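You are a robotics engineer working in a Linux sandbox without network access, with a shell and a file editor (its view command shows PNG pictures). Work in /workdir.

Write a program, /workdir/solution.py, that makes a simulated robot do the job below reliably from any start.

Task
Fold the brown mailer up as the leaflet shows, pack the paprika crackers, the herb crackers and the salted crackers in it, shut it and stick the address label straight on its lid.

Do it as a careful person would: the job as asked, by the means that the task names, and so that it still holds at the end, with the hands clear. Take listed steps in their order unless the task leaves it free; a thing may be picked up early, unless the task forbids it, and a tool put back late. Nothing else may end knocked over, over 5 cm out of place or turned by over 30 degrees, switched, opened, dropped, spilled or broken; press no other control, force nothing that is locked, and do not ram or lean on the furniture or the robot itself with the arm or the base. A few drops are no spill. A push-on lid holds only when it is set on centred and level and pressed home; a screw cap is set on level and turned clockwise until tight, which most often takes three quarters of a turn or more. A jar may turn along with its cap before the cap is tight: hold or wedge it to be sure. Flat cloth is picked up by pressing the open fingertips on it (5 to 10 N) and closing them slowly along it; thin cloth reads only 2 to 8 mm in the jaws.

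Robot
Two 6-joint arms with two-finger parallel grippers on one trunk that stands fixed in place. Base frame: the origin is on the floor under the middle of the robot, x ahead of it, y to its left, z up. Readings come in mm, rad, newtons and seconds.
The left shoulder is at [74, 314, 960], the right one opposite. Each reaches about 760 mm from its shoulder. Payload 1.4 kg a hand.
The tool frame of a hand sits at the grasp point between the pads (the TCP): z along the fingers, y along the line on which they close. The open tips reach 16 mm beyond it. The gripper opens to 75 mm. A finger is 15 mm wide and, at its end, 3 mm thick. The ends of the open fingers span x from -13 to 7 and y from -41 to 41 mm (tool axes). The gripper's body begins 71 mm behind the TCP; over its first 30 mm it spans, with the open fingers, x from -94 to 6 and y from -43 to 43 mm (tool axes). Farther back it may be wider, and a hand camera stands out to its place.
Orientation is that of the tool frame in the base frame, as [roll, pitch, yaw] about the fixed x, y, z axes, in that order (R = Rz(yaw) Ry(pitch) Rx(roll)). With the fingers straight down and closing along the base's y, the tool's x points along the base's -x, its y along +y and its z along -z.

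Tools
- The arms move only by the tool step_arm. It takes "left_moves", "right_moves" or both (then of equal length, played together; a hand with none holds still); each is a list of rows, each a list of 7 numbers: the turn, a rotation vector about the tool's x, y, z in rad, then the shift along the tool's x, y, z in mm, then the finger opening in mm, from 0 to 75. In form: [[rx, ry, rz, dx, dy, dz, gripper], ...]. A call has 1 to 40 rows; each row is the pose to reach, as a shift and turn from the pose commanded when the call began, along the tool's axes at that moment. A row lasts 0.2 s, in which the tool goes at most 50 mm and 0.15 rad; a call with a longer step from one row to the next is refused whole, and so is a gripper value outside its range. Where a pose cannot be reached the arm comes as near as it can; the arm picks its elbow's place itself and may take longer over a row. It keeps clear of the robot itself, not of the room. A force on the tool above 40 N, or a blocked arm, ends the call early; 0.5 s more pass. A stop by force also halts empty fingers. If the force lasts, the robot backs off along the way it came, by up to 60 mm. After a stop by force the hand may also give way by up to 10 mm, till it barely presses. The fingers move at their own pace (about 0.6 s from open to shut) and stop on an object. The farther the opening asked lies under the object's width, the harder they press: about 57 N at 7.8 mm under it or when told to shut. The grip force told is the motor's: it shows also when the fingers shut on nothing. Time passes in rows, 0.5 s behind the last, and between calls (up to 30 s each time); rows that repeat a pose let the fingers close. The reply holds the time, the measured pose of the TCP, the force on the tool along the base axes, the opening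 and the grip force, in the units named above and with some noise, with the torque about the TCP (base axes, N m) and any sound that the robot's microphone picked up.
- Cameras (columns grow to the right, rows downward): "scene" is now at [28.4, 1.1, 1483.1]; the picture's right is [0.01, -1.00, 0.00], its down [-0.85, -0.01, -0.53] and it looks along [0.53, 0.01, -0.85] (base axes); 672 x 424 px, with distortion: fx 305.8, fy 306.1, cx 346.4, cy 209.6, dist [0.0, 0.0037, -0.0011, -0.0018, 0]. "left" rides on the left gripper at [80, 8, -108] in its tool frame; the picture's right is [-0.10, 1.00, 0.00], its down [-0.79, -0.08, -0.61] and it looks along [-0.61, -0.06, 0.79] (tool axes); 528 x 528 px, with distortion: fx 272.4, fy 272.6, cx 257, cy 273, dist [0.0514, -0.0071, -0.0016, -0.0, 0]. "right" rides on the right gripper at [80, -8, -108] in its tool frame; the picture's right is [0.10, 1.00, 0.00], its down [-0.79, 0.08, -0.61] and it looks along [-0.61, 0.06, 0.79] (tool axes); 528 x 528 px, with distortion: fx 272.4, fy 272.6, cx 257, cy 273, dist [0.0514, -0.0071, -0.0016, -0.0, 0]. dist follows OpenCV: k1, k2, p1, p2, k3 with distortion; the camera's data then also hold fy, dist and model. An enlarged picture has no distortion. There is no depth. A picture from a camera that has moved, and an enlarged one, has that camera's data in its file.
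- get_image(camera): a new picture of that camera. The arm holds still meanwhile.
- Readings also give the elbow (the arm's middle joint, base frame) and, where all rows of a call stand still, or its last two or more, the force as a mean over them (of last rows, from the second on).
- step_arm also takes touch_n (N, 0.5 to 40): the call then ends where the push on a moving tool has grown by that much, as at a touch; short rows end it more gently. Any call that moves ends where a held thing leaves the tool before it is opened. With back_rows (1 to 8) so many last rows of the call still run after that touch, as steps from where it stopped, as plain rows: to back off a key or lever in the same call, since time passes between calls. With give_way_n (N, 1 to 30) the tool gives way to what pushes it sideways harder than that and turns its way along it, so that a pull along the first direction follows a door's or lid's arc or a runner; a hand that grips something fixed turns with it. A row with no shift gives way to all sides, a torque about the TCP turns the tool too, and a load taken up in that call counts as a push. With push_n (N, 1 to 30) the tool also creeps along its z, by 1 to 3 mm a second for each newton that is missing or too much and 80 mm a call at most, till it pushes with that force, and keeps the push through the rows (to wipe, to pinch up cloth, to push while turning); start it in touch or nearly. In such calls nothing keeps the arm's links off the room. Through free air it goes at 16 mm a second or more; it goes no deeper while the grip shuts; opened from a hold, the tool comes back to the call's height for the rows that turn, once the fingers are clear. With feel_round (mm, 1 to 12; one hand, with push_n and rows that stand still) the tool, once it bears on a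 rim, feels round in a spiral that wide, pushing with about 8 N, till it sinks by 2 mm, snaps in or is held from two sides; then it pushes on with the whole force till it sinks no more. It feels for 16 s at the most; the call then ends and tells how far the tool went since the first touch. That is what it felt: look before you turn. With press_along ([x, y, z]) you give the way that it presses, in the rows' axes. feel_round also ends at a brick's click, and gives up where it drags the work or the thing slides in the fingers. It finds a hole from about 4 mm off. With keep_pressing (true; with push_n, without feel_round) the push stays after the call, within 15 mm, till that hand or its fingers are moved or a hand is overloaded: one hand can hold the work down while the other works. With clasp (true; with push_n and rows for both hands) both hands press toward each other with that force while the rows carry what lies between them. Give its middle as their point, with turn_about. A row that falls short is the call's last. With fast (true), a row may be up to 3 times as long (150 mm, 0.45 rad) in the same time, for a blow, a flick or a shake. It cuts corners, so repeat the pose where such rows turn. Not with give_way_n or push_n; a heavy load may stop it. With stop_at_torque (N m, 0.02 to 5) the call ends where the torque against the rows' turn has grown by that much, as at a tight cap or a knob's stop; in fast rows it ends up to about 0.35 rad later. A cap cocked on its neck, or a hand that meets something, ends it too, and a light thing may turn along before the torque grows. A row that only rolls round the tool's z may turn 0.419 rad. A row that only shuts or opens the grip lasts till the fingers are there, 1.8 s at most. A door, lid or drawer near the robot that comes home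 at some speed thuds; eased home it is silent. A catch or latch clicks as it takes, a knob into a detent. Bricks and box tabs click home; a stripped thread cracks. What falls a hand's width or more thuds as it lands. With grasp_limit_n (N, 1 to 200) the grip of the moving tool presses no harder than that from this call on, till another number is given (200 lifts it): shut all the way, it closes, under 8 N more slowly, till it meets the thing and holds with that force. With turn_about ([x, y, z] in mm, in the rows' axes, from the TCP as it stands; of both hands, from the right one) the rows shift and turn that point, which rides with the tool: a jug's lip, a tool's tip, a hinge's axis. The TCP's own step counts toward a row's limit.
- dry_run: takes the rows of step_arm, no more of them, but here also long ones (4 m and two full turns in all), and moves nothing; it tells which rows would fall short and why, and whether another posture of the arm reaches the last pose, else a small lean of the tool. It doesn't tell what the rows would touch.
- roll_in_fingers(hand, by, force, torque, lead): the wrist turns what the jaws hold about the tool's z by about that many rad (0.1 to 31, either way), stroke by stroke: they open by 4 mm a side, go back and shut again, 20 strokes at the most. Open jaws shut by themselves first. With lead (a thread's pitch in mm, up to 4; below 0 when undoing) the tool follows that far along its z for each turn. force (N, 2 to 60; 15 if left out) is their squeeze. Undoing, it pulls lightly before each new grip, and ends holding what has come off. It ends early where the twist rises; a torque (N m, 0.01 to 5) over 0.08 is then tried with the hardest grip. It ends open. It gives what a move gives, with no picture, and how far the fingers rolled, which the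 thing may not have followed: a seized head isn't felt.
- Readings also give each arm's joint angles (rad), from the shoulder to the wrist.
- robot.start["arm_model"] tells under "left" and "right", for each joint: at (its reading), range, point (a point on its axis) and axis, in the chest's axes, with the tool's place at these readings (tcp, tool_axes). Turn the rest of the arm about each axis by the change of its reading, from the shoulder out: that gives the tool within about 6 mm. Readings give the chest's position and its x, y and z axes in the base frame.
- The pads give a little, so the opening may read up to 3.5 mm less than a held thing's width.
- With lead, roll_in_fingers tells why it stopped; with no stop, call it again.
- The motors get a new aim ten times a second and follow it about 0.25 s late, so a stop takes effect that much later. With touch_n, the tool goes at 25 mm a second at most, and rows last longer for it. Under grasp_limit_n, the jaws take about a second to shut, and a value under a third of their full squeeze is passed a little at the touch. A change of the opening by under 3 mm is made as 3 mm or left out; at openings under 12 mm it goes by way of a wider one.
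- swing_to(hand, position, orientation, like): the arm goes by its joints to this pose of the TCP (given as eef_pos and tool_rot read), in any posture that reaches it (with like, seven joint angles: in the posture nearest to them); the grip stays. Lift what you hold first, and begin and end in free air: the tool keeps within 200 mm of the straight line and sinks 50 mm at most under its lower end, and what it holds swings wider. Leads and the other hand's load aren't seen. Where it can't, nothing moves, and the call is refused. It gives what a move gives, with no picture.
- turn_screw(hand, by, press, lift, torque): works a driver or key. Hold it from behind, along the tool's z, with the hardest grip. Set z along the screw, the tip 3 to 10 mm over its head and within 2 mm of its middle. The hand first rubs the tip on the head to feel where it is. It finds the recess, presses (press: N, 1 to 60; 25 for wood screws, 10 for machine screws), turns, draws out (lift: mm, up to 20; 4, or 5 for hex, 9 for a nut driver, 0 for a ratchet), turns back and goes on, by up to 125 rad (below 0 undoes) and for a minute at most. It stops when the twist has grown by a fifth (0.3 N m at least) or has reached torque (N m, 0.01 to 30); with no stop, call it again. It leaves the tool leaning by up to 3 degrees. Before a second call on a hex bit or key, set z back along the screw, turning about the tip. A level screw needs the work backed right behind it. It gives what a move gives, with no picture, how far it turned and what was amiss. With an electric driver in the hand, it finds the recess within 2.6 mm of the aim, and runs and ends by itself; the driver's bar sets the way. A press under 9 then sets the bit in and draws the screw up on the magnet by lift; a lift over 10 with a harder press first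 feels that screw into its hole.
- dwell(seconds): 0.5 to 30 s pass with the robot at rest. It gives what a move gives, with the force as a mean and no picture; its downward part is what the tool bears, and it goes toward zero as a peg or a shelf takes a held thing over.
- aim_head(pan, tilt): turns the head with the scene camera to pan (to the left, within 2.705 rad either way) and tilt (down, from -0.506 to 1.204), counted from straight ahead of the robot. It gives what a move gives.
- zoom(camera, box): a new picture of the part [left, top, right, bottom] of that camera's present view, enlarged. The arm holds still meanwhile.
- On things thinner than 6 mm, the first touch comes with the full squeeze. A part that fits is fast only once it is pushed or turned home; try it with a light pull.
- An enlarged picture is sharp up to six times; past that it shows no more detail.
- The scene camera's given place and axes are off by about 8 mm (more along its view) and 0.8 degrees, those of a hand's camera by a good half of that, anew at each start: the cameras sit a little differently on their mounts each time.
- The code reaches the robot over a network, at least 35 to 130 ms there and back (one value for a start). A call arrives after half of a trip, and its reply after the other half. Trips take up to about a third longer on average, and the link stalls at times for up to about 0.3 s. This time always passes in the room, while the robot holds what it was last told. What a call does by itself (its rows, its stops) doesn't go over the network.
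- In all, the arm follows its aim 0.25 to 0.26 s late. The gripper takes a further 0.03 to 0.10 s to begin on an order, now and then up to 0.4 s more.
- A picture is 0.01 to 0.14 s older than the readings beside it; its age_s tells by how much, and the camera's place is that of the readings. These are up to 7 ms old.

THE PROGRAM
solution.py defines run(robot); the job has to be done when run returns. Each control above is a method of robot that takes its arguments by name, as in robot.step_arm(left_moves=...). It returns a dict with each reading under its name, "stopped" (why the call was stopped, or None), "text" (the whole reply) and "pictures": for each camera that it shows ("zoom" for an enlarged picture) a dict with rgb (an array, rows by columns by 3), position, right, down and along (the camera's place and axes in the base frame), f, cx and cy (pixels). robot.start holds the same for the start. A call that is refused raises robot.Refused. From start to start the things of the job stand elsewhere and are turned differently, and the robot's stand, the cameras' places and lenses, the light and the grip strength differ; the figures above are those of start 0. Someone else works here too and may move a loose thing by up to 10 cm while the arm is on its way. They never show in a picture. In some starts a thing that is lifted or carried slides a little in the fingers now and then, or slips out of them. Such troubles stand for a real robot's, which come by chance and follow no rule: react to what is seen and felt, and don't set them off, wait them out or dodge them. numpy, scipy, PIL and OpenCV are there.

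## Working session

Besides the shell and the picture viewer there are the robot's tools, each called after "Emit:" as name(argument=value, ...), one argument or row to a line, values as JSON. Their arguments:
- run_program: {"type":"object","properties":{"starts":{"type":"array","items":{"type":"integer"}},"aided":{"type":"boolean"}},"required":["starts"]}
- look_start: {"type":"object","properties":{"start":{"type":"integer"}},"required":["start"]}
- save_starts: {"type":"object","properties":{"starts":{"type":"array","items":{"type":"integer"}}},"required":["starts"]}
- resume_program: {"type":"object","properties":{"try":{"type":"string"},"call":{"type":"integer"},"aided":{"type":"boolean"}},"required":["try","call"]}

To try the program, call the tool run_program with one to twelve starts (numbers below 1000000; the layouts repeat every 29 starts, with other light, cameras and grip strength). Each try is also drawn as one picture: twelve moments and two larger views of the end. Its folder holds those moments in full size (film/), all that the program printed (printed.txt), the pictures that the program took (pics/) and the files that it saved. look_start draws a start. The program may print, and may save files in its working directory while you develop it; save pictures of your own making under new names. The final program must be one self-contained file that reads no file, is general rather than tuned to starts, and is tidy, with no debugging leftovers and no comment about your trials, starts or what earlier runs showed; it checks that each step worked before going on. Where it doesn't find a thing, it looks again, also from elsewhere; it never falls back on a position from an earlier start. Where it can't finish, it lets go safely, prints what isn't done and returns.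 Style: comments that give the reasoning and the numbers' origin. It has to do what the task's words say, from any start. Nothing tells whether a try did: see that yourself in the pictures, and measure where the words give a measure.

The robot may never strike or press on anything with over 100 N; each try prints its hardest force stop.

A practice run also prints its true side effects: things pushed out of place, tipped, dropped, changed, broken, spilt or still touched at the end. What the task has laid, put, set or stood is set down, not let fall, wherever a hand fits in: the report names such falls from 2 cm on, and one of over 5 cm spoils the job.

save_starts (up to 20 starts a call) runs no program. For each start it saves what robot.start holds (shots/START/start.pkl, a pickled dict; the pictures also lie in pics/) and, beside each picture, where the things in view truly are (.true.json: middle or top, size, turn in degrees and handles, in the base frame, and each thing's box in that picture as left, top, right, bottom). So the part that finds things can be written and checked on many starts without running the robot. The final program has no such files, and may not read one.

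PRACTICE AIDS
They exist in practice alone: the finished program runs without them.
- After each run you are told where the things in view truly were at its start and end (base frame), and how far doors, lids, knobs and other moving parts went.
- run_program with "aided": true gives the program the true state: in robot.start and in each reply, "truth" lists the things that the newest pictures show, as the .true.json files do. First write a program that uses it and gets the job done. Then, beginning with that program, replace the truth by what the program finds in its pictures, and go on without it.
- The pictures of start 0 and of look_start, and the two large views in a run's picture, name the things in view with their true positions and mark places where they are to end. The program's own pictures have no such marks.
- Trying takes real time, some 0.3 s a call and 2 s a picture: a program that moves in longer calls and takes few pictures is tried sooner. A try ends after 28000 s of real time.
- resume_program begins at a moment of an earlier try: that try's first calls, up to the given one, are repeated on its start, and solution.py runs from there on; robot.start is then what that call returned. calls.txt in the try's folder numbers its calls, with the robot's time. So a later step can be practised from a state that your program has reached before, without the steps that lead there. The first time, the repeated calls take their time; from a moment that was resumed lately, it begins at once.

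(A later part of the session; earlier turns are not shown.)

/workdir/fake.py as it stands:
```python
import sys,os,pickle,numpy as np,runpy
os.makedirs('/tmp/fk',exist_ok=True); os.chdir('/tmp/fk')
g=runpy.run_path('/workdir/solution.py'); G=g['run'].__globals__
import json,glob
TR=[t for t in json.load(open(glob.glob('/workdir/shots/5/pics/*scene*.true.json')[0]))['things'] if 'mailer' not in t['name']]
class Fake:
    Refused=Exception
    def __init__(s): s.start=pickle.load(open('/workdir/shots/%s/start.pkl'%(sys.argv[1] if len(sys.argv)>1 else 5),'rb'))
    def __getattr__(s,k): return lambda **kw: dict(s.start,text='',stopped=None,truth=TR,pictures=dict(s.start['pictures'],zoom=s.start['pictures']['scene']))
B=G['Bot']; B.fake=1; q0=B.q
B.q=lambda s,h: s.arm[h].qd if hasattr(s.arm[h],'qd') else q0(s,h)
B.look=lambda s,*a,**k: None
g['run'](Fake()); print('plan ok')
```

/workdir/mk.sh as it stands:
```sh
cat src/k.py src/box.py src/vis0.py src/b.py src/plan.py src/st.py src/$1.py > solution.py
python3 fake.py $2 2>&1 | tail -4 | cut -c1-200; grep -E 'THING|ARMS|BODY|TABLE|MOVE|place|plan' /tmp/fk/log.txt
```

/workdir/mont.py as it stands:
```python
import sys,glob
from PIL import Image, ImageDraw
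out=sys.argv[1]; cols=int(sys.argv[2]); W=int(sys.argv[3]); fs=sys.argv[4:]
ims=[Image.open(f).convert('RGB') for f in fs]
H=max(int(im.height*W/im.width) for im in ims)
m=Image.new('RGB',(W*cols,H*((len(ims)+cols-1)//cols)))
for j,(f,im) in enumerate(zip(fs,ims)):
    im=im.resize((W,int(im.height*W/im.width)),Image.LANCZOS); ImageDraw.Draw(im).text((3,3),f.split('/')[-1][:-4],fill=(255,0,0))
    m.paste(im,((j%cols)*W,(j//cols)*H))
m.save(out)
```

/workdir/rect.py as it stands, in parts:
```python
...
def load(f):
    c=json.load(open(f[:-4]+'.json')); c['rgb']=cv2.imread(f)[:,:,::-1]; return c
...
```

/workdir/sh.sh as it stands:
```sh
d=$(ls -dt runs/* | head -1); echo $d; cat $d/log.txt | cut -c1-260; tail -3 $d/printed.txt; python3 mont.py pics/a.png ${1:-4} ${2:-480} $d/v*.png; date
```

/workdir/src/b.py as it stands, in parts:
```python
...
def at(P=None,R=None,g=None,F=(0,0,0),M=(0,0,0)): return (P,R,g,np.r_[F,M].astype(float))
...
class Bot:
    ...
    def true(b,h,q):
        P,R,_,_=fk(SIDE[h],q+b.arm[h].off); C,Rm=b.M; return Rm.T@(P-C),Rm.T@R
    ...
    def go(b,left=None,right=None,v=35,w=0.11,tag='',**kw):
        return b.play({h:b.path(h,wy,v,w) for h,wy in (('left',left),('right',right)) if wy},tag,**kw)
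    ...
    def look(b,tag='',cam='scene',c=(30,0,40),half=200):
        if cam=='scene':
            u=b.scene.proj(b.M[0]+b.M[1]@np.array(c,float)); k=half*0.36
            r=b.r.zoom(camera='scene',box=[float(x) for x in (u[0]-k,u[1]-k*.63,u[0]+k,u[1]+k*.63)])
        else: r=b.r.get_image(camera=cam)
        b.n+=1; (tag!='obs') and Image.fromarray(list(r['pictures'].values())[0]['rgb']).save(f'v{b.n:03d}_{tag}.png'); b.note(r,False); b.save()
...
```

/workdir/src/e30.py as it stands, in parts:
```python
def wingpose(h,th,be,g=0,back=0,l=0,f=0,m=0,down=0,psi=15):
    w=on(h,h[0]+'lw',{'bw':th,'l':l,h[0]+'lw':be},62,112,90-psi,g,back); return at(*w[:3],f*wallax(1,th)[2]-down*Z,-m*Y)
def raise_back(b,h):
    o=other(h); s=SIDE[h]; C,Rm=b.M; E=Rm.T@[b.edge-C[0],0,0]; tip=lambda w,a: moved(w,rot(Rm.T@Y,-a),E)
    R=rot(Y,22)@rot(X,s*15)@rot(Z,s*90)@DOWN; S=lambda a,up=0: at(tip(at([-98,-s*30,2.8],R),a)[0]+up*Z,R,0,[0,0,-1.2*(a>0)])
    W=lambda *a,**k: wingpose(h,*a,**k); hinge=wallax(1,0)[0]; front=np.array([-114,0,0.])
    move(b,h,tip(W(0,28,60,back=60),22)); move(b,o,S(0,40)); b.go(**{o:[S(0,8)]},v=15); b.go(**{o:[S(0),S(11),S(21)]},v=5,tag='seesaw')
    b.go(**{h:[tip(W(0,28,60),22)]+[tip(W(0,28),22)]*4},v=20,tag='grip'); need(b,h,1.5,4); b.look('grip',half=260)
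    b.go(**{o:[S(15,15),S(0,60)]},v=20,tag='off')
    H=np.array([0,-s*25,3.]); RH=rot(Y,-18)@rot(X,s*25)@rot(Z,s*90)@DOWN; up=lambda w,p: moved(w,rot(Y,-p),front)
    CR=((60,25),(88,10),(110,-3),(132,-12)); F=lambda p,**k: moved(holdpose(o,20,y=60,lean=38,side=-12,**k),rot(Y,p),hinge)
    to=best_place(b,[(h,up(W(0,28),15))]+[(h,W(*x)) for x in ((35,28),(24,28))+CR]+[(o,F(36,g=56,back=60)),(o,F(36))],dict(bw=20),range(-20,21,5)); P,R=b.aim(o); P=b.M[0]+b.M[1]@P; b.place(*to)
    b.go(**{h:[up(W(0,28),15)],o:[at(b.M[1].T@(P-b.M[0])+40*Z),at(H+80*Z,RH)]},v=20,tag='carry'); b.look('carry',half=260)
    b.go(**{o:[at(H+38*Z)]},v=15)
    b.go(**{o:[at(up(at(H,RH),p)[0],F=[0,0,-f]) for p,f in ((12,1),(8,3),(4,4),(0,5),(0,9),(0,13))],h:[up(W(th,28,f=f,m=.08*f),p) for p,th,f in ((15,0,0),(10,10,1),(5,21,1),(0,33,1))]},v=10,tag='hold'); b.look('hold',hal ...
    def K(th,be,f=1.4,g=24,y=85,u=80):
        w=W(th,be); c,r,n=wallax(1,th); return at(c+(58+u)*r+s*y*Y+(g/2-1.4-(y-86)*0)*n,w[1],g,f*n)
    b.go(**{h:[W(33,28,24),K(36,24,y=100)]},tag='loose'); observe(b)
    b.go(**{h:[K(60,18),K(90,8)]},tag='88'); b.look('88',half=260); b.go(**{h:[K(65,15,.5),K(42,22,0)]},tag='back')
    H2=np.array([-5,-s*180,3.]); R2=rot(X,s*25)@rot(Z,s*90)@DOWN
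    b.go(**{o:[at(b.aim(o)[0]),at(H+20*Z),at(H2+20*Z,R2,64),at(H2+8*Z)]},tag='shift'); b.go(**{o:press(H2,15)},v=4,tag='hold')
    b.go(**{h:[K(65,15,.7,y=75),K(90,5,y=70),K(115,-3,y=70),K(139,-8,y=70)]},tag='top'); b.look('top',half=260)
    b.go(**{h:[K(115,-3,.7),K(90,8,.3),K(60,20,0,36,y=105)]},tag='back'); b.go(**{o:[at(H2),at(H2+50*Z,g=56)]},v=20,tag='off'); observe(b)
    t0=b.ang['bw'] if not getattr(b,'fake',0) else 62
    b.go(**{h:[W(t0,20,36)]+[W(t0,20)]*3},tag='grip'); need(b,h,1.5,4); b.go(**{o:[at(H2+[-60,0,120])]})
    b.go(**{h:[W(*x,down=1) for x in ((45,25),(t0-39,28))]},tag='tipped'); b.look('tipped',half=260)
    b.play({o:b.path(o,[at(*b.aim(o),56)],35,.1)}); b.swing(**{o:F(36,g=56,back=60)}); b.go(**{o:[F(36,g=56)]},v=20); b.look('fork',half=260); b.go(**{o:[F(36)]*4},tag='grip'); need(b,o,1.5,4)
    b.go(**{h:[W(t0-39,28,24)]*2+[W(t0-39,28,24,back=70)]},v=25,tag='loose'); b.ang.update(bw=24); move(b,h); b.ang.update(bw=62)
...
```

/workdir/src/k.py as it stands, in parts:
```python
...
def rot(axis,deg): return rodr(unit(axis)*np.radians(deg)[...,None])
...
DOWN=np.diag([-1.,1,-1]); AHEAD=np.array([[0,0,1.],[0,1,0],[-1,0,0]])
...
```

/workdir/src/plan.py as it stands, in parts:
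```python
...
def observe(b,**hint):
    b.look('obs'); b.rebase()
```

View /workdir/pics/a.png

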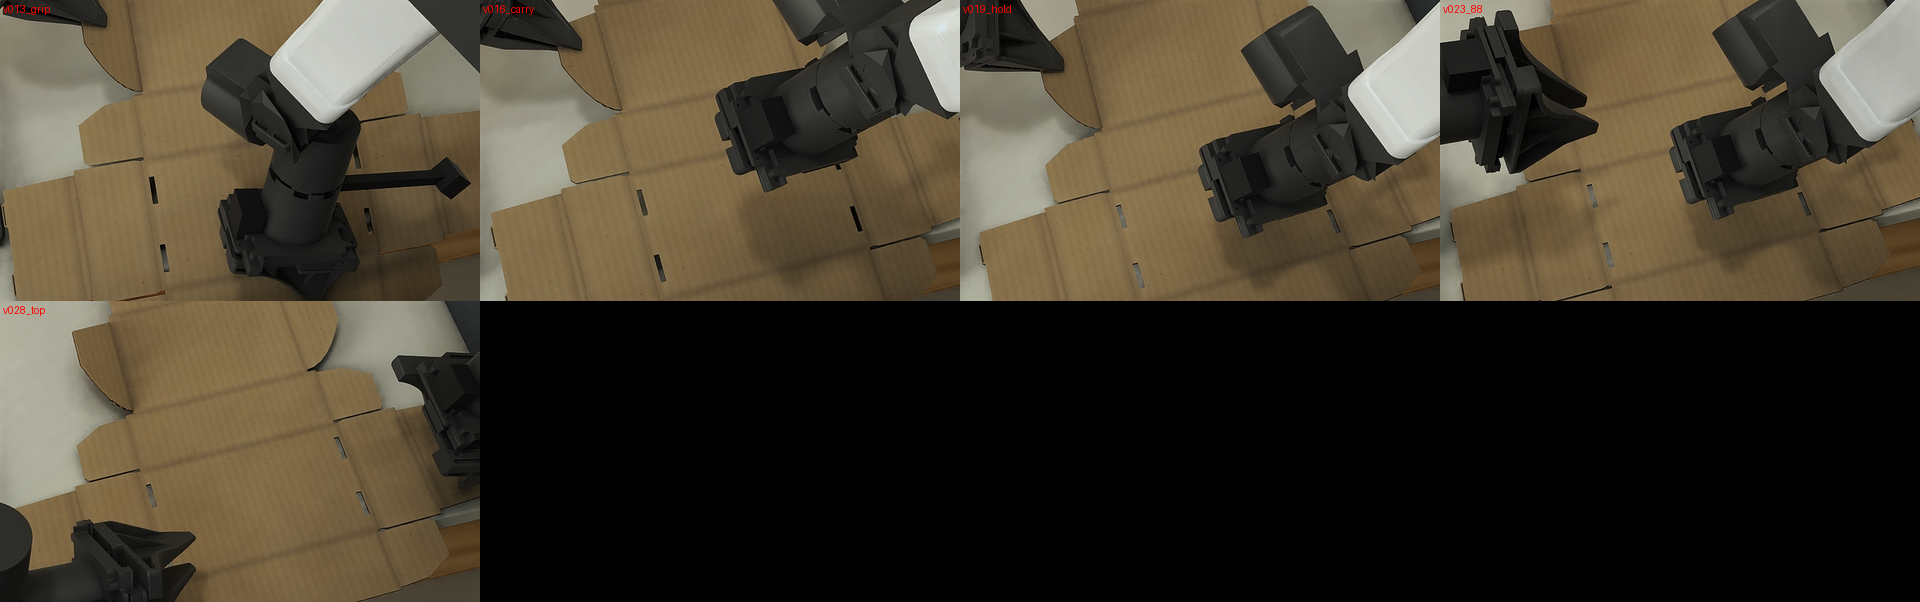

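```bash
cd /workdir; python3 - <<'E'
s=open('src/e30.py').read()
s=s.replace("be},62,112,90-psi","be},56,100,90-psi").replace("y=85,u=80","y=70,u=66").replace("y=75),K(90,5,y=70),K(115,-3,y=70),K(139,-8,y=70)","u=72),K(90,5,u=76),K(115,-3,u=76),K(139,-8,u=76)")
s=s.replace("b.go(**{h:[W(33,28,24),K(36,24,y=100)]},tag='loose'); observe(b)","observe(b); b.go(**{h:[K(36,22,y=88),K(38,18)]},v=12,tag='loose'); b.look('loose',half=260)").replace("K(60,18),","K(60,14),")
open('src/e30.py','w').write(s)
E
bash mk.sh e30
```

```text
plan ok
place [ 380. -139.    5.] way=4 ik0=69 ik7=55 ik8=32
20 shift R e0,0,0 F0,0,1 g75.0 | THING feeder 3@9/10 THING label 1@9/10 NEAR r:base 4@0 NEAR r:riw 6@9
21 hold R e0,0,0 F0,0,1 g75.0 | THING feeder -0@2/9 THING label -7@2/9 NEAR r:riw 4@0
24 off R e0,0,0 F0,0,1 g75.0 | THING feeder -0@1/6 THING label -7@2/6 NEAR r:riw 4@0
place [ 380. -139.  -10.]
```

```bash
cd /workdir; python3 - <<'E'
s=open('src/e30.py').read()
s=s.replace("    H2=np.array([-5,-s*180,3.]); R2=rot(X,s*25)@rot(Z,s*90)@DOWN\n","").replace("    CR=((60","    H2=np.array([-12,-s*178,3.]); R2=rot(X,s*22)@rot(Z,s*90)@DOWN\n    CR=((60").replace("(o,F(36))],dict","(o,F(36)),(o,at(H2,R2,64))],dict")
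open('src/e30.py','w').write(s)
E
bash mk.sh e30
```

```text
plan ok
place [ 360. -139.    5.] way=3 ik7=89 ik8=89 ik9=11
place [ 360. -139.   -5.]
```

Emit:
resume_program(
  try="075_start5",
  call=7,
  aided=true,
)

```text
start 5: the program crashed; ended at 63 s after 30 calls; force stops 0; side effects: mailer left dust is still touched; picture: runs/078_start5/film.png
truly, at the start (base frame, mm): brown mailer middle [450.0, -120.0, 741.0], turned -90.0 degrees; paprika crackers middle [415.0, 313.0, 753.0], turned -174.0 degrees; brown mailer inside top [454.0, -120.0, 743.0], turned -90.0 degrees; herb crackers middle [419.0, 238.0, 753.0], turned 179.0 degrees; salted crackers middle [422.0, 163.0, 753.0], turned -175.0 degrees; address label middle [442.0, -450.0, 815.0], turned -90.0 degrees; brown mailer right front ear middle [366.0, -240.0, 741.0], turned to -0.0 degrees (shut 90.0, open 0.0); brown mailer front wall middle [365.0, -120.0, 741.0], turned to 0.0 degrees (shut 90.0, open 0.0); brown mailer right outer wall middle [450.0, -248.0, 741.0], turned to -0.0 degrees (shut 90.0, open 0.0); brown mailer right wall top middle [450.0, -280.0, 741.0], turned to 0.0 degrees (shut 90.0, open 0.0); brown mailer right inner wall middle [450.0, -312.0, 741.0], turned to 0.0 degrees (shut 90.0, open 0.0); brown mailer left front ear middle [366.0, 0.0, 741.0], turned to -0.0 degrees (shut 90.0, open 0.0); brown mailer right back ear middle [534.0, -240.0, 741.0], turned to 0.0 degrees (shut 90.0, open 0.0); brown mailer back wall middle [536.0, -120.0, 741.0], turned to -0.0 degrees (shut 90.0, open 0.0); brown mailer left outer wall middle [450.0, 8.0, 741.0], turned to -0.0 degrees (shut 90.0, open 0.0); brown mailer left wall top middle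 [450.0, 40.0, 741.0], turned to 0.0 degrees (shut 90.0, open 0.0)
truly, at the end (base frame, mm): brown mailer middle [351.0, -146.0, 773.0], turned -82.0 degrees; paprika crackers middle [415.0, 313.0, 753.0], turned -175.0 degrees; brown mailer inside top [356.0, -145.0, 772.0], turned -82.0 degrees; herb crackers middle [419.0, 238.0, 753.0], turned 178.0 degrees; salted crackers middle [422.0, 163.0, 753.0], turned -176.0 degrees; address label middle [442.0, -450.0, 815.0], turned -90.0 degrees; brown mailer left lid wing middle [484.0, -19.0, 793.0], turned to 27.5 degrees (shut 90.0, open 0.0); brown mailer right front ear middle [300.0, -274.0, 820.0], turned to 1.3 degrees (shut 90.0, open 0.0); brown mailer left back ear middle [406.0, -16.0, 752.0], turned to 0.0 degrees (shut 90.0, open 0.0); brown mailer lid middle [502.0, -124.0, 783.0], turned to 0.3 degrees (shut 90.0, open 0.0); brown mailer tuck flap middle [576.0, -113.0, 813.0], turned to -0.0 degrees (shut 90.0, open 0.0); brown mailer back wall middle [425.0, -135.0, 753.0], turned to 54.3 degrees (shut 90.0, open 0.0); brown mailer right inner wall middle [380.0, -335.0, 774.0], turned to 0.6 degrees (shut 90.0, open 0.0); brown mailer right wall top middle [375.0, -304.0, 774.0], turned to -0.1 degrees (shut 90.0, open 0.0); brown mailer right outer wall middle [370.0, -272.0, 773.0], turned to 1.1 degrees (shut 90.0, open 0.0); brown mailer left outer wall middle [333.0, -20.0, 774.0], turned to 0.6 degrees (shut 90.0, open 0.0)
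truly, parts that move: brown mailer right front ear turns from 90 (shut) to 0 (open) degrees: -0 at the start, -0 to 3.5 on the way, 1.3 at the end; brown mailer front wall turns from 90 (shut) to 0 (open) degrees: 0 at the start, -2.9 to 1.3 on the way, 1.2 at the end; brown mailer right outer wall turns from 90 (shut) to 0 (open) degrees: -0 at the start, -0.7 to 2.5 on the way, 1.1 at the end; brown mailer right wall top turns from 90 (shut) to 0 (open) degrees: 0 at the start, -0.5 to 0.9 on the way, -0.1 at the end; brown mailer right inner wall turns from 90 (shut) to 0 (open) degrees: 0 at the start, 0 to 0.8 on the way, 0.6 at the end; brown mailer left front ear turns from 90 (shut) to 0 (open) degrees: -0 at the start, -0 to -0 on the way, 0 at the end; brown mailer right back ear turns from 90 (shut) to 0 (open) degrees: 0 at the start, 0 to 0 on the way, -0 at the end; brown mailer back wall turns from 90 (shut) to 0 (open) degrees: -0 at the start, -2 to 87.1 on the way, 54.3 at the end
Traceback (most recent call last):
  File "solution.py", line 624, in run
    raise_back(b,'left'); raise_front(b,'right'); log(b.ang)
    ~~~~~~~~~~^^^^^^^^^^
  File "solution.py", line 614, in raise_back
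    b.play({o:b.path(o,[at(*b.aim(o),56)],35,.1)}); b.swing(**{o:F(36,g=56,back=60)}); b.go(**{o:[F(36,g=56)]},v=20); b.look('fork',half=260); b.go(**{o:[F(36)]*4},tag='grip'); need(b,o,1.5,4)
                                                    ~~~~~~~^^^^^^^^^^^^^^^^^^^^^^^^^^
  File "solution.py", line 167, in swing
    a=b.arm[h]; q=b.solve(h,np.asarray(P,float),R); sg=np.sign(q-a.qd)
                  ~~~~~~~^^^^^^^^^^^^^^^^^^^^^^^^^
  File "solution.py", line 147, in solve
    if sl<0.01: raise RuntimeError(f'unreachable {h} {P} {np.degrees(q)}')
                ^^^^^^^^^^^^^^^^^^^^^^^^^^^^^^^^^^^^^^^^^^^^^^^^^^^^^^^^^^
RuntimeError: unreachable right [-88.1 -96.9 125.2] [ -17.2  -34.    71.1   40.    47.9 -120.4]
```

```bash
cd /workdir; bash sh.sh 4 480
```

```text
runs/078_start5

11 seesaw R e-1,-1,-2 F-1,0,1 g0.0 | box=-6,0,18,-2,24
12 grip L e-1,0,-1 F-1,0,0 g2.1 | box=-9,-1,17,-3,24 fw=-3 llw=28
14 off R e2,0,0 F0,1,0 g0.0 | box=-10,-1,18,-2,21
place [ 360. -139.    5.] way=3 ik7=89 ik8=89 ik9=11
15 carry L e-7,1,-3 F-3,0,0 g2.1 R e-1,1,-2 F1,0,-1 g0.0 | box=-20,1,27,4,13 llw=22 rfe=3
18 hold L e1,0,-7 F2,-1,0 g2.1 R e-7,-1,0 F-7,-1,26 g0.0 | box=-9,0,1,4,0 bw=23 fw=1 l=8 llw=29
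20 rebase [ 351. -140.] 4.0
21 loose L e9,14,-11 F-1,4,0 g24.4 | box=4,-1,1,2,0 bw=27 llw=23
23 88 L e4,6,-5 F2,0,-1 g24.3 | bw=87 llw=13
25 back L e1,1,-2 F-1,-1,0 g24.1 | bw=47 l=2
26 shift R e-1,-1,-1 F0,0,1 g63.4 |
27 hold R e-2,-1,0 F1,0,17 g63.4 |
28 top L e6,1,2 F1,2,2 g24.3 | box=-15,1,2,7,0 l=7
30 back L e1,1,-1 F-2,0,1 g36.1 | bw=60 l=0 llw=5
31 off R e0,-2,0 F0,0,-1 g56.6 | rlw=8
32 rebase [ 336. -140.] 7.0
33 grip L e-2,1,-3 F1,-1,1 g2.1 | box=1,-3,2,9,0 llw=18
35 tipped L e-1,1,-2 F-3,1,1 g2.1 | box=14,-8,33,8,33 bw=54 llw=28
    if sl<0.01: raise RuntimeError(f'unreachable {h} {P} {np.degrees(q)}')
                ^^^^^^^^^^^^^^^^^^^^^^^^^^^^^^^^^^^^^^^^^^^^^^^^^^^^^^^^^^
RuntimeError: unreachable right [-88.1 -96.9 125.2] [ -17.2  -34.    71.1   40.    47.9 -120.4]
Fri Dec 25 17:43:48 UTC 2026
```

View /workdir/pics/a.png

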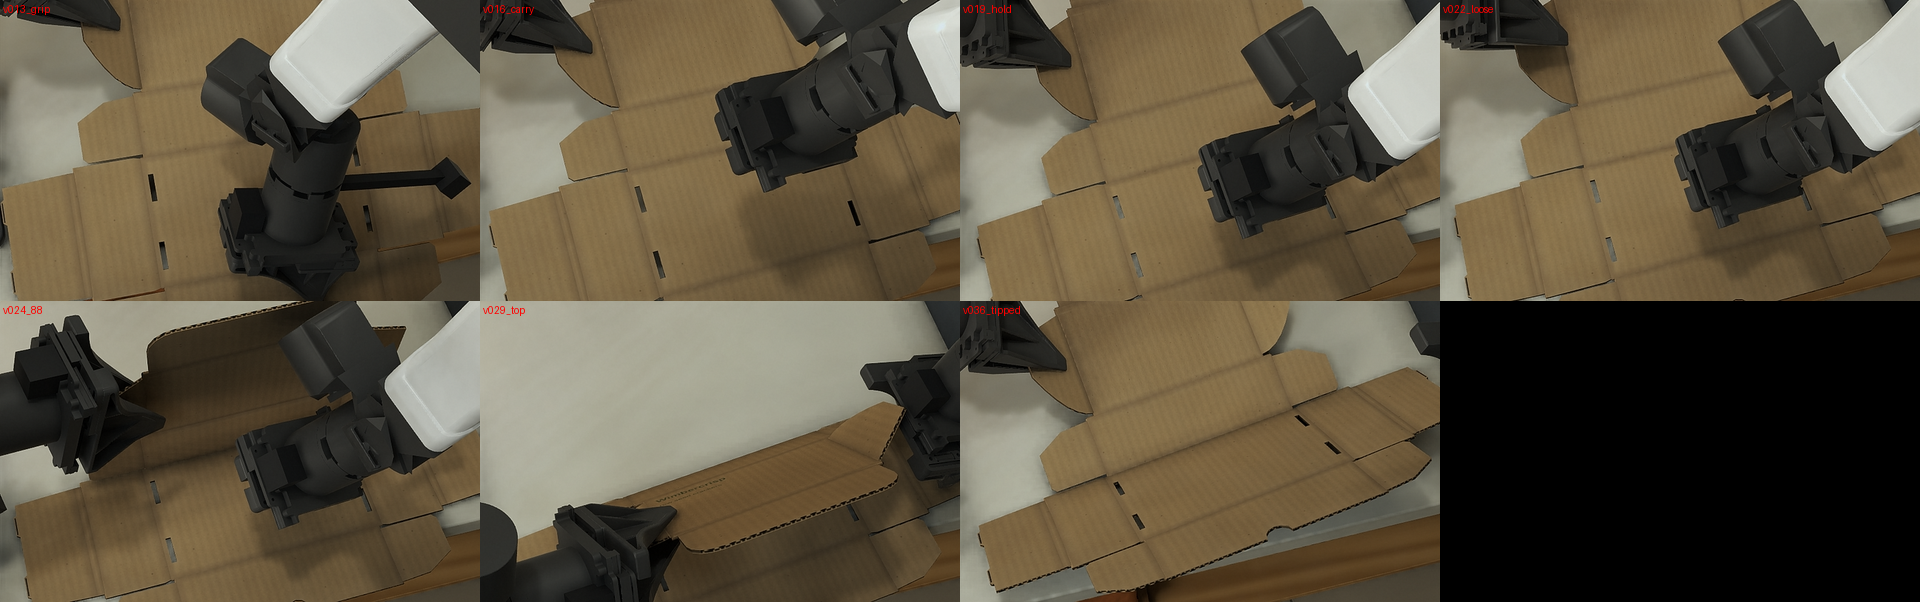

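```bash
cd /workdir; cat cal1.py cal2.py; python3 - <<'E'
import json,glob,pickle
for s in range(15):
    T=json.load(open(glob.glob(f'shots/{s}/pics/*scene*.true.json')[0]))['things']; d=pickle.load(open(f'shots/{s}/start.pkl','rb'))
    f=lambda n:[t for t in T if t['name']==n]
    print(s,[ (n[:6],f(n)[0]['centre'],f(n)[0].get('size'),f(n)[0]['yaw']) for n in ('brown mailer','address label') if f(n)], d['head pan, tilt'] if 'head pan, tilt' in d else '')
print(d.keys(), d['pictures']['scene'].keys())
E
```

```text
import sys
exec(open('src/lib0.py').read()+open('src/lib1.py').read()+open('src/vis0.py').read())
from scipy.optimize import least_squares
SP,SN=samples(OUTLINE,6)
def cardness(rgb):
    f=cv2.GaussianBlur(rgb.astype(np.float32),(0,0),0.7)+4
    return np.log(f[...,0]/f[...,2]).astype(np.float32), np.log(f.sum(-1)/3).astype(np.float32)
def fit(v,P,R,prior=(30,8)):
    # P,R: camera in blank frame (top face z=0)
    c,l=cardness(v.rgb); P0,R0=P.copy(),R.copy()
    X=np.c_[SP,np.zeros(len(SP))]; N=np.c_[SN,np.zeros(len(SP))]
    for reach in (30,24,16,10,6,4,3,3):
        uv=v.proj(X,P,R); t=v.proj(X+np.c_[-SN[:,1],SN[:,0],0*SN[:,0]],P,R)-uv
        n=np.c_[-t[:,1],t[:,0]]; n/=np.linalg.norm(n,axis=1)[:,None]+1e-9
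        n*=np.sign(((v.proj(X+N,P,R)-uv)*n).sum(1))[:,None]
        # side seen?
        side=((P-X)*N).sum(1)>0
        ss=np.arange(-reach-3,reach+3.01,0.5)
        g=uv[:,None]+ss[None,:,None]*n[:,None]
        C=bil(c,g); L=bil(l,g)
        w=4
        dC=C[:,:-2*w]-C[:,2*w:]; inside=L[:,:-2*w]
        good=(np.nan_to_num(inside)>np.log(60))&(np.nan_to_num(L[:,2*w:])>inside-0.1)
        sc=np.where(good,np.nan_to_num(dC),0)*np.exp(-0.5*(ss[w:-w]/reach/1.2)**2)
        k=sc.argmax(1); ok=(sc.max(1)>0.2)&((X-P)@R[:,2]>20)&(k>0)&(k<sc.shape[1]-1)
        off=ss[w:-w][k]
        # subpixel: centroid of the luminance rise (bottom edge where the side shows)
        dl=np.nan_to_num(np.gradient(np.exp(L),axis=1)); dc=-np.nan_to_num(np.gradient(C,axis=1))
        win=np.abs(ss[None]-off[:,None])<=2.6
        wc=np.maximum(dc,0)**2*win; wl=np.maximum(dl,0)**2*win
        ww=np.where(side[:,None],wl,wc)
        off=(ww*ss).sum(1)/(ww.sum(1)+1e-9)
        tgt=uv+off[:,None]*n; ok&=ww.sum(1)>1e-6
        XX=X+np.where(side,-2.8,0)[:,None]*[0,0,1]
        def res(p):
            return np.r_[((v.proj(XX[ok],P+p[:3],rodr(p[3:]/200)@R)-tgt[ok])*n[ok]).sum(1),(P+p[:3]-P0)/prior[0],np.degrees(logr(rodr(p[3:]/200)@R@R0.T))/prior[1]]
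        r=least_squares(res,np.zeros(6),loss='cauchy',f_scale=max(0.6,reach/5))
        P=P+r.x[:3]; R=rodr(r.x[3:]/200)@R
    e=r.fun[:-6]; 
    return P,R,e,tgt[ok],r.jac,ok
def truepose(start):
    d={t['name']:t for t in start['truth']}
    return d
if __name__=='__main__':
    out=[]
    for run in sys.argv[1:]:
        st,log=pickle.load(open(run+'/cal.pkl','rb'))
        allt={}
        for h,r in log:
            for t in r['truth']: allt[t['name']]=t
        m=allt['brown mailer']; C=np.array(m['centre']); C[2]=742.8
        dd=np.array(allt['brown mailer left inner wall']['handles'][0])-allt['brown mailer right inner wall']['handles'][0]
        yaw=np.degrees(np.arctan2(-dd[0],dd[1])); Rm=rot([0,0,1],yaw)
        ims=[]
        for h,r in log:
            v=View(list(r['pictures'].values())[0])
            P,R,e,tg,J,ok=fit(v,Rm.T@(v.P-C),Rm.T@v.R)
            Pw=Rm@P+C; Rw=Rm@R
            sd=np.sqrt(np.diag(np.linalg.inv(J.T@J)))*0.5
            print(h,len(e),'inl %.2f rms %.2f'%((np.abs(e)<1).mean(),np.sqrt(np.mean(np.minimum(e**2,4)))),'dP',Pw-v.P,'dR',np.degrees(logr(Rw@v.R.T)),'sd',sd[:3])
            out.append(dict(st={k:v for k,v in st.items() if k!='pictures'},sv=None if h=='scene' else (View(st['pictures'][h]).P,View(st['pictures'][h]).R),run=run,h=h,q=r.get(h+'_joint angles'),P=Pw,R=Rw,Pr=v.P,Rr=v.R,n=len(e),inl=(np.abs(e)<1).mean(),J=J,Rm=Rm,model=st['arm_model'],tcp=r.get(h+'_eef_pos'),rot=r.get(h+'_tool_rot'),grip=r.get(h+'_grip_width')))
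            im=v.rgb[:,:,::-1].copy()
            uv=v.proj(np.c_[SP,0*SP[:,0]],P,R)
            for u in uv[np.abs(uv).max(1)<2000]: cv2.circle(im,(int(round(u[0])),int(round(u[1]))),1,(255,0,0),-1)
            ims.append(cv2.resize(im[:300],(440,250)))
        cv2.imwrite('pics/fit.png',np.vstack([np.hstack(ims[1+4*k:5+4*k]) for k in range(8)]))
    pickle.dump(out,open('calout.pkl','wb'))
exec(open('src/lib0.py').read()+open('src/lib1.py').read()+open('src/vis0.py').read())
from scipy.optimize import least_squares
np.set_printoptions(precision=2)
D=pickle.load(open('calout.pkl','rb'))
def grav(ch,q):
    P,R,pts,axs=ch.fk(q)
    com=[(pts[1]+pts[2])/2,(pts[2]+pts[3])/2,(pts[3]+pts[4])/2,pts[5],P+R@[-44,0,-85]]
    ms=[1.5,1.0,0.45,0.4,0.7]
    t=np.zeros(6)
    for j in range(1,6):
        for k in range(j-1,5): t[j]+=np.cross(com[k]-pts[j],[0,0,-9.81*ms[k]])@axs[j]/1000
    return t
for run in sorted(set(d['run'] for d in D)):
  for h in ('left','right'):
    ds=[d for d in D if d['run']==run and d['h']==h and d['inl']>0.93]
    ch=Chain(ds[0]['model'][h],np.array([0,0,960.]))
    for d in ds:
        R0=Rot.from_euler('xyz',d['st'][h+'_tool_rot']).as_matrix(); P0=np.array(d['st'][h+'_eef_pos'])
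        d['mP']=R0.T@(d['sv'][0]-P0); d['mR']=R0.T@d['sv'][1]
        d['Rt']=d['Rr']@d['mR'].T; d['Pt']=d['Pr']-d['Rt']@d['mP']
        d['q6'],e=ch.ik(d['Pt'],d['Rt'],[-0.6 if h=='left' else 0.6,1,1,0.8,1.57,0],200,0); d['g']=grav(ch,d['q6'])
        d['f']=ch.fk(d['q6'])
    print(run,h,len(ds),'fk vs read',np.mean([d['f'][0]-d['Pt'] for d in ds],0),np.std([d['f'][0]-d['Pt'] for d in ds],0),'mount',np.mean([d['mP'] for d in ds],0),np.std([d['mP'] for d in ds],0))
    for mode in (0,1,2):
        def res(p,raw=False):
            o=[]
            for d in ds:
                dq=np.radians(p[:6]+(p[12:18]*d['g'] if mode>=1 else 0)+(p[18:24]*np.tanh(d['g']/0.05) if mode>=2 else 0))
                P1,R1,_,_=ch.fk(d['q6']+dq); P0,R0=d['f'][:2]
                Rt=R1@R0.T@d['Rt']; Pt=d['Pt']+P1-P0
                Pc=Pt+Rt@(d['mP']+p[6:9]); Rc=Rt@rodr(np.radians(p[9:12]))@d['mR']
                e=np.r_[d['Rm'].T@(Pc-d['P']),200*d['Rm'].T@logr(Rc@d['R'].T)]
                if raw:
                    tip=Rt@([0,0,16]-d['mP'])
                    o.append(np.r_[Pc-d['P']+np.cross(logr(Rc@d['R'].T),tip),np.degrees(logr(Rc@d['R'].T))])
                else:
                    C=np.linalg.inv(d['J'].T@d['J'])*0.5**2+np.eye(6)*0.3**2
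                    o.append(np.linalg.solve(np.linalg.cholesky(C),e))
            if raw: return np.array(o)
            return np.r_[np.concatenate(o),p[:6]/3,p[6:9]/4,p[9:12]/0.6,p[12:18]/1,p[18:24]/1]
        r=least_squares(res,np.zeros(24))
        print('  mode',mode,'chi',np.sqrt(np.mean(r.fun**2)).round(2),'off',r.x[:6],'mount',r.x[6:12],'\n        sag',r.x[13:18],'back',r.x[19:],'tip rms',res(r.x,True).std(0))
0 [('brown ', [451.0, -2.0, 741.0], [196.0, 113.0, 3.0], -77.0), ('addres', [492.0, -350.0, 815.0], [60.0, 80.0, 0.0], -90.0)] [0.014, 1.012]
1 [('brown ', [408.0, -48.0, 741.0], [196.0, 113.0, 3.0], -93.0), ('addres', [424.0, -404.0, 815.0], [60.0, 80.0, 0.0], -94.0)] [-0.096, 1.063]
2 [('brown ', [477.0, 116.0, 741.0], [196.0, 113.0, 3.0], -82.0), ('addres', [420.0, -218.0, 815.0], [60.0, 80.0, 0.0], -96.0)] [0.136, 0.99]
3 [('brown ', [434.0, -57.0, 741.0], [196.0, 113.0, 3.0], -86.0), ('addres', [426.0, -414.0, 815.0], [60.0, 80.0, 0.0], -91.0)] [-0.065, 1.019]
4 [('brown ', [426.0, 41.0, 741.0], [196.0, 113.0, 3.0], -101.0), ('addres', [426.0, -313.0, 815.0], [60.0, 80.0, 0.0], -87.0)] [0.052, 1.171]
5 [('brown ', [450.0, -120.0, 741.0], [196.0, 113.0, 3.0], -90.0), ('addres', [442.0, -450.0, 815.0], [60.0, 80.0, 0.0], -90.0)] [-0.248, 1.044]
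6 [('brown ', [477.0, 101.0, 741.0], [196.0, 113.0, 3.0], -75.0), ('addres', [455.0, -264.0, 815.0], [60.0, 80.0, 0.0], -96.0)] [-0.133, 0.967]
7 [('brown ', [409.0, -101.0, 741.0], [196.0, 113.0, 3.0], -68.0), ('addres', [401.0, -464.0, 815.0], [60.0, 80.0, 0.0], -95.0)] [-0.262, 0.916]
8 [('brown ', [393.0, -52.0, 741.0], [196.0, 113.0, 3.0], -86.0), ('addres', [392.0, -450.0, 815.0], [60.0, 80.0, 0.0], -90.0)] [-0.11, 1.159]
9 [('brown ', [451.0, 20.0, 741.0], [196.0, 113.0, 3.0], -98.0), ('addres', [443.0, -384.0, 815.0], [60.0, 80.0, 0.0], -73.0)] [-0.087, 0.949]
10 [('brown ', [350.0, -6.0, 741.0], [196.0, 113.0, 3.0], -86.0), ('addres', [378.0, -371.0, 815.0], [60.0, 80.0, 0.0], -82.0)] [0.033, 1.094]
11 [('brown ', [387.0, -7.0, 741.0], [196.0, 113.0, 3.0], -77.0), ('addres', [411.0, -412.0, 815.0], [60.0, 80.0, 0.0], -89.0)] [-0.25, 0.976]
12 [('brown ', [426.0, 37.0, 741.0], [196.0, 113.0, 3.0], -83.0), ('addres', [386.0, -326.0, 815.0], [60.0, 80.0, 0.0], -77.0)] [0.002, 0.998]
13 [('brown ', [455.0, -81.0, 741.0], [196.0, 113.0, 3.0], -96.0), ('addres', [481.0, -458.0, 815.0], [60.0, 80.0, 0.0], -88.0)] [-0.318, 1.199]
14 [('brown ', [468.0, 118.0, 741.0], [196.0, 113.0, 3.0], -85.0), ('addres', [422.0, -237.0, 815.0], [60.0, 80.0, 0.0], -91.0)] [0.255, 0.979]
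dict_keys(['stopped', 'text', 'time', 'left_eef_pos', 'left_tool_rot', 'left_ft_force', 'left_moment', 'left_grip_width', 'left_finger_force', 'left_joint angles', 'left_elbow', 'right_eef_pos', 'right_tool_rot', 'right_ft_force', 'right_moment', 'right_grip_width', 'right_finger_force', 'right_joint angles', 'right_elbow', 'chest position', 'chest axes', 'head pan, tilt', 'pictures', 'arm_model']) dict_keys(['position', 'right', 'down', 'along', 'f', 'cx', 'cy', 'fy', 'dist', 'model', 'age_s', 'rgb'])
```

```bash
cd /workdir; python3 mont.py pics/a.png 4 480 shots/{0,1,2,3,4,6,7,8,9,10,11,12,13,14,5}/pics/000_scene.png; ls shots/1/pics
```

```text
000_left.json
000_left.png
000_left.true.json
000_right.json
000_right.png
000_right.true.json
000_scene.json
000_scene.png
000_scene.true.json
```

View /workdir/pics/a.png

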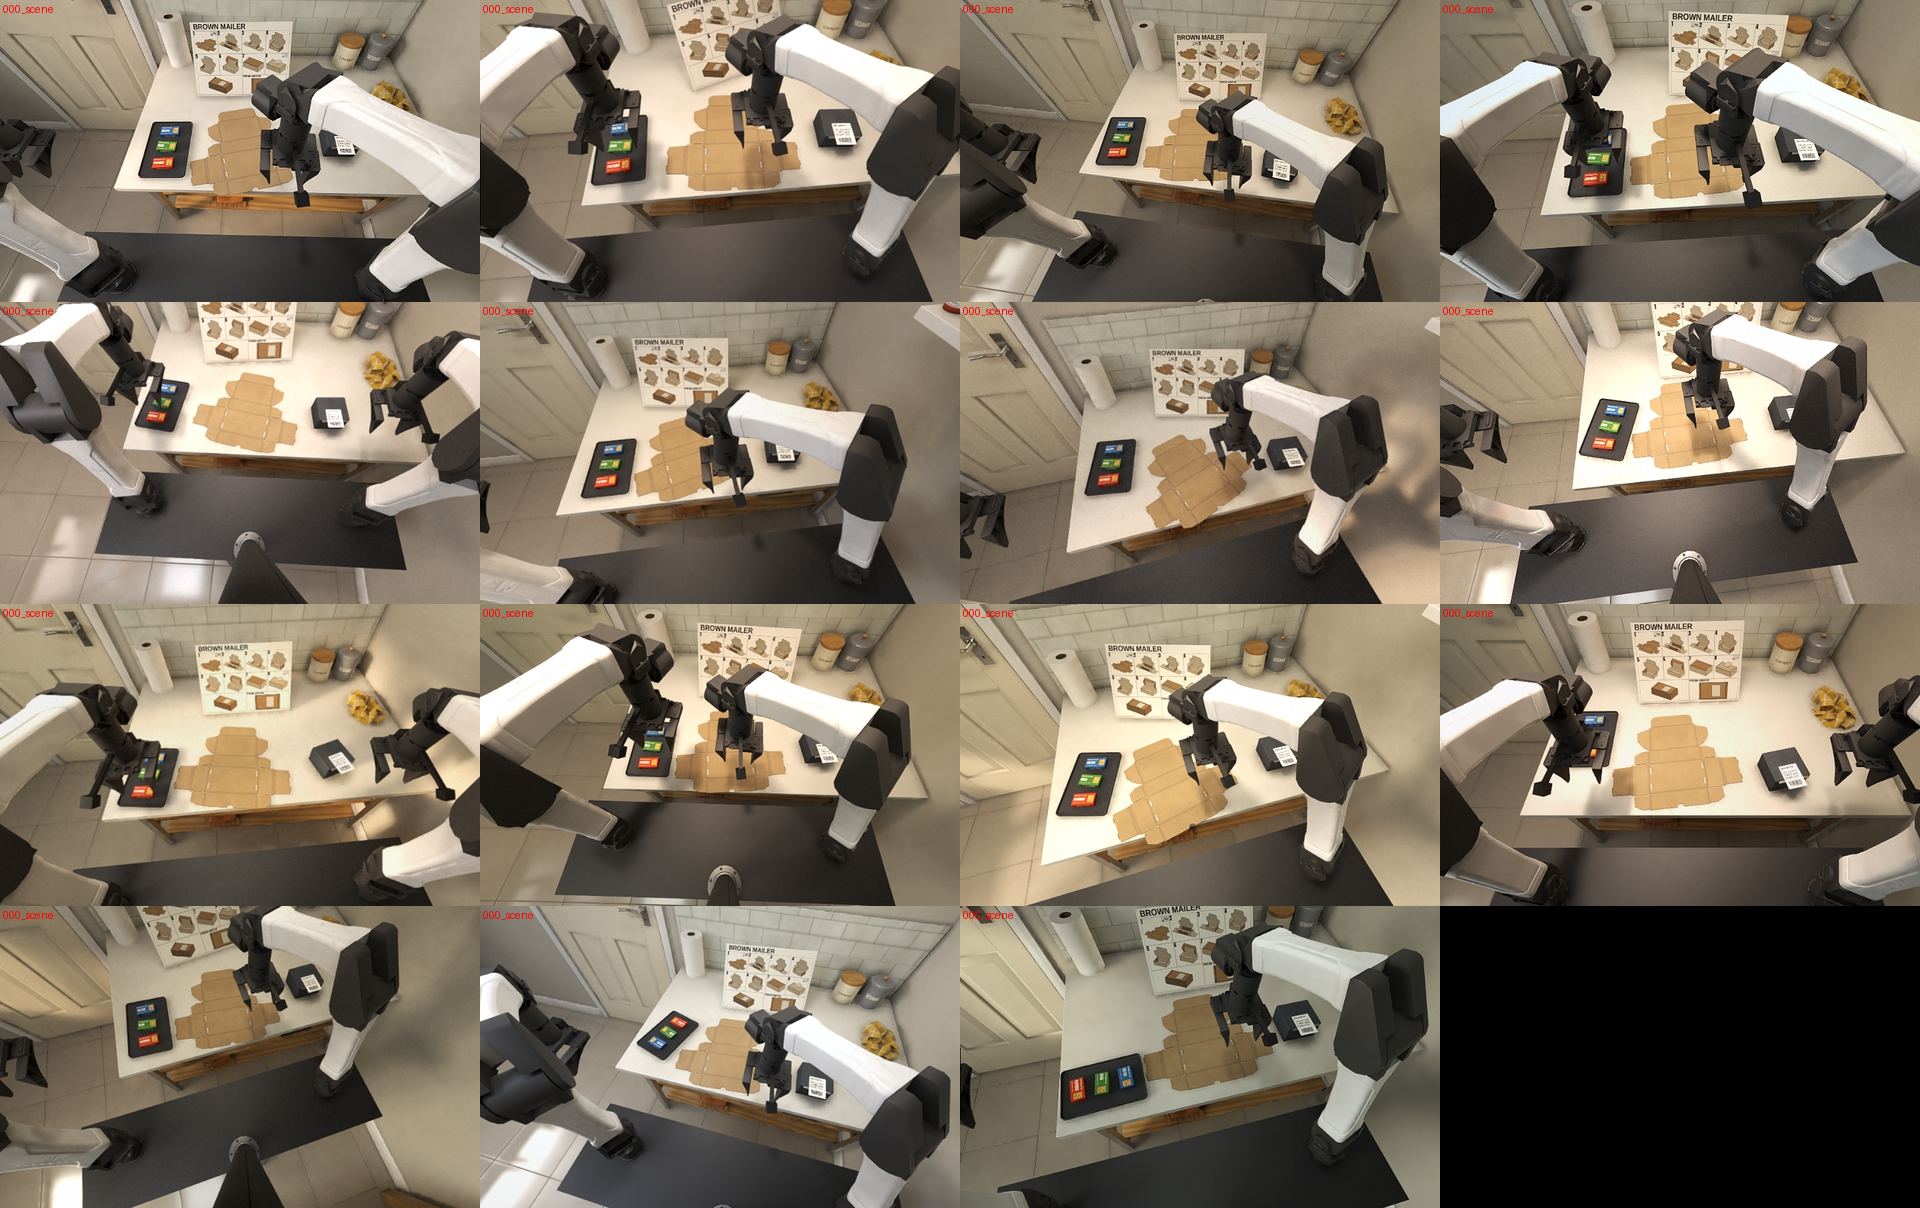

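```bash
cd /workdir; python3 cal2.py 2>&1 | cut -c1-190 | head -44; python3 - <<'E'
import pickle,numpy as np
np.set_printoptions(precision=1,suppress=True,linewidth=200)
for s in (0,1,7,13):
    d=pickle.load(open(f'shots/{s}/start.pkl','rb')); print(s,d['chest position'],d['left_eef_pos'],d['right_eef_pos'],[np.array(j['point']) for j in d['arm_model']['left']['joints']][:1] if 'joints' in d['arm_model']['left'] else list(d['arm_model']['left']))
E
```

```text
runs/005_start0 left 16 fk vs read [-0.01  0.01 -0.  ] [0.01 0.01 0.  ] mount [  79.49    8.37 -108.12] [0. 0. 0.]
  mode 0 chi 1.9 off [-0.52  0.53 -0.27  1.01 -0.7  -1.1 ] mount [-10.19   5.63   7.84   0.36  -0.16  -0.26] 
        sag [0. 0. 0. 0. 0.] back [0. 0. 0. 0. 0.] tip rms [0.91 1.33 1.02 0.15 0.16 0.21]
  mode 1 chi 1.74 off [-0.48  1.06 -3.23  1.12 -0.61 -1.06] mount [-9.77  5.83  7.6   0.42 -0.16 -0.27] 
        sag [-0.03  0.47  0.1  -0.33 -0.  ] back [0. 0. 0. 0. 0.] tip rms [0.82 1.24 0.75 0.18 0.16 0.22]
  mode 2 chi 1.71 off [-0.48  0.95 -2.88  0.93 -0.63 -1.06] mount [-9.9   5.81  7.65  0.43 -0.22 -0.27] 
        sag [-0.03  0.47  0.1  -0.9  -0.  ] back [ 0.11 -0.32  0.22  0.18 -0.04] tip rms [0.82 1.21 0.77 0.18 0.16 0.21]
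runs/005_start0 right 16 fk vs read [-0. -0. -0.] [0.01 0.   0.  ] mount [  79.81   -7.83 -107.69] [0. 0. 0.]
  mode 0 chi 1.66 off [ 0.3   0.35 -0.16  0.62  2.    2.43] mount [ 2.11 -1.44  1.42 -0.03 -0.56  0.16] 
        sag [0. 0. 0. 0. 0.] back [0. 0. 0. 0. 0.] tip rms [0.93 0.93 0.59 0.2  0.1  0.21]
  mode 1 chi 1.51 off [ 0.32  0.57 -0.57  0.51  2.02  2.45] mount [ 2.43 -1.51  1.92 -0.05 -0.58  0.16] 
        sag [-0.02  0.05  0.46 -0.07 -0.02] back [0. 0. 0. 0. 0.] tip rms [0.63 0.9  0.4  0.2  0.1  0.21]
  mode 2 chi 1.49 off [ 0.32  0.53 -0.59  0.52  2.01  2.45] mount [ 2.43 -1.54  1.97 -0.04 -0.6   0.17] 
        sag [-0.02  0.06  0.45 -0.66 -0.02] back [ 0.06 -0.07  0.01  0.15 -0.48] tip rms [0.58 0.91 0.41 0.18 0.11 0.21]
runs/005_start4 left 16 fk vs read [-0.01  0.   -0.  ] [0.01 0.   0.  ] mount [  79.84    6.76 -108.18] [0. 0. 0.]
  mode 0 chi 1.86 off [-1.46  0.04  0.58  0.41 -2.63 -2.44] mount [-0.8  -3.71 -0.82  0.53  0.19  0.28] 
        sag [0. 0. 0. 0. 0.] back [0. 0. 0. 0. 0.] tip rms [0.86 1.05 0.97 0.14 0.17 0.29]
  mode 1 chi 1.82 off [-1.47  0.32  0.39  0.3  -2.65 -2.44] mount [-0.44 -3.78 -1.39  0.54  0.23  0.28] 
        sag [-0.02  0.01  0.09 -0.61  0.02] back [0. 0. 0. 0. 0.] tip rms [0.81 1.01 0.99 0.14 0.15 0.3 ]
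  mode 2 chi 1.81 off [-1.47  0.29  0.34  0.32 -2.66 -2.44] mount [-0.44 -3.79 -1.4   0.54  0.23  0.28] 
        sag [-0.02  0.01  0.09 -0.43  0.02] back [ 0.03  0.04 -0.02 -0.04  0.48] tip rms [0.81 1.   0.99 0.14 0.15 0.3 ]
runs/005_start4 right 16 fk vs read [-0. -0. -0.] [0. 0. 0.] mount [  79.74   -7.7  -107.63] [0. 0. 0.]
  mode 0 chi 1.38 off [ 0.32 -0.19  0.49 -0.09  1.08  2.01] mount [ 4.1  -4.75 -2.55 -0.1   0.19  0.3 ] 
        sag [0. 0. 0. 0. 0.] back [0. 0. 0. 0. 0.] tip rms [0.78 0.74 0.57 0.13 0.14 0.2 ]
  mode 1 chi 1.22 off [ 0.3  -1.14  1.04 -0.05  1.03  1.99] mount [ 4.32 -4.61 -0.31 -0.04  0.11  0.29] 
        sag [ 0.06 -0.09  0.35  0.71 -0.  ] back [0. 0. 0. 0. 0.] tip rms [0.79 0.67 0.25 0.08 0.12 0.2 ]
  mode 2 chi 1.22 off [ 0.3  -1.03  0.94 -0.04  1.03  1.99] mount [ 4.32 -4.61 -0.31 -0.04  0.11  0.29] 
        sag [ 0.06 -0.09  0.35  0.68 -0.  ] back [-0.11  0.1  -0.    0.01 -0.03] tip rms [0.79 0.67 0.25 0.08 0.12 0.2 ]
runs/005_start5 left 16 fk vs read [-0.01  0.01 -0.  ] [0.01 0.01 0.  ] mount [  79.21    7.27 -108.27] [0. 0. 0.]
  mode 0 chi 2.17 off [ 0.04  0.8  -0.9   2.54  2.48 -0.27] mount [-6.36 -0.    3.65 -0.07  0.12 -0.01] 
        sag [0. 0. 0. 0. 0.] back [0. 0. 0. 0. 0.] tip rms [1.1  1.52 1.1  0.17 0.15 0.2 ]
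  mode 1 chi 2.06 off [ 0.05  1.16  0.22  2.42  2.49 -0.25] mount [-5.88  0.06  4.58 -0.05 -0.02 -0.01] 
        sag [-0.03 -0.25  0.6   0.49 -0.01] back [0. 0. 0. 0. 0.] tip rms [1.02 1.45 0.93 0.2  0.18 0.15]
  mode 2 chi 2.06 off [ 0.05  1.04  0.18  2.17  2.51 -0.25] mount [-5.82  0.04  4.6  -0.04  0.   -0.01] 
        sag [-0.03 -0.25  0.62  0.18 -0.01] back [ 0.12  0.02  0.24  0.07 -0.13] tip rms [1.   1.45 0.93 0.2  0.19 0.15]
runs/005_start5 right 16 fk vs read [-0. -0.  0.] [0.01 0.   0.01] mount [  79.8    -7.96 -107.75] [0. 0. 0.]
  mode 0 chi 2.57 off [-0.68 -1.21  1.89 -2.36 -2.12 -1.33] mount [ 4.55  1.15 -4.3   0.09 -0.25 -0.12] 
        sag [0. 0. 0. 0. 0.] back [0. 0. 0. 0. 0.] tip rms [1.49 1.16 2.11 0.14 0.09 0.19]
  mode 1 chi 1.69 off [-0.65 -3.56  2.11 -1.94 -2.04 -1.35] mount [ 5.2   0.17 -0.44 -0.09 -0.42 -0.08] 
        sag [ 0.19 -0.07  0.65  0.7  -0.01] back [0. 0. 0. 0. 0.] tip rms [0.96 1.18 0.61 0.15 0.2  0.21]
  mode 2 chi 1.64 off [-0.64 -3.24  1.97 -1.84 -1.97 -1.31] mount [ 5.35  0.22 -0.61 -0.14 -0.31 -0.08] 
        sag [ 0.19 -0.08  0.66 -0.47 -0.01] back [-0.36  0.22 -0.21  0.25 -0.23] tip rms [0.9  1.17 0.62 0.14 0.21 0.19]
0 [-0.0, -0.1, 960.0] [282.3, 569.1, 959.1] [258.3, -87.4, 1005.6] ['at', 'range', 'point', 'axis', 'slides', 'tcp', 'tool_axes']
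1 [-0.0, -0.1, 960.0] [328.4, 218.1, 1001.0] [316.9, -101.7, 985.6] ['at', 'range', 'point', 'axis', 'slides', 'tcp', 'tool_axes']
7 [0.1, 0.1, 960.0] [263.7, 458.5, 955.9] [343.6, -195.4, 956.9] ['at', 'range', 'point', 'axis', 'slides', 'tcp', 'tool_axes']
13 [-0.0, -0.1, 960.1] [262.8, 466.1, 994.2] [349.8, -183.0, 957.0] ['at', 'range', 'point', 'axis', 'slides', 'tcp', 'tool_axes']
```

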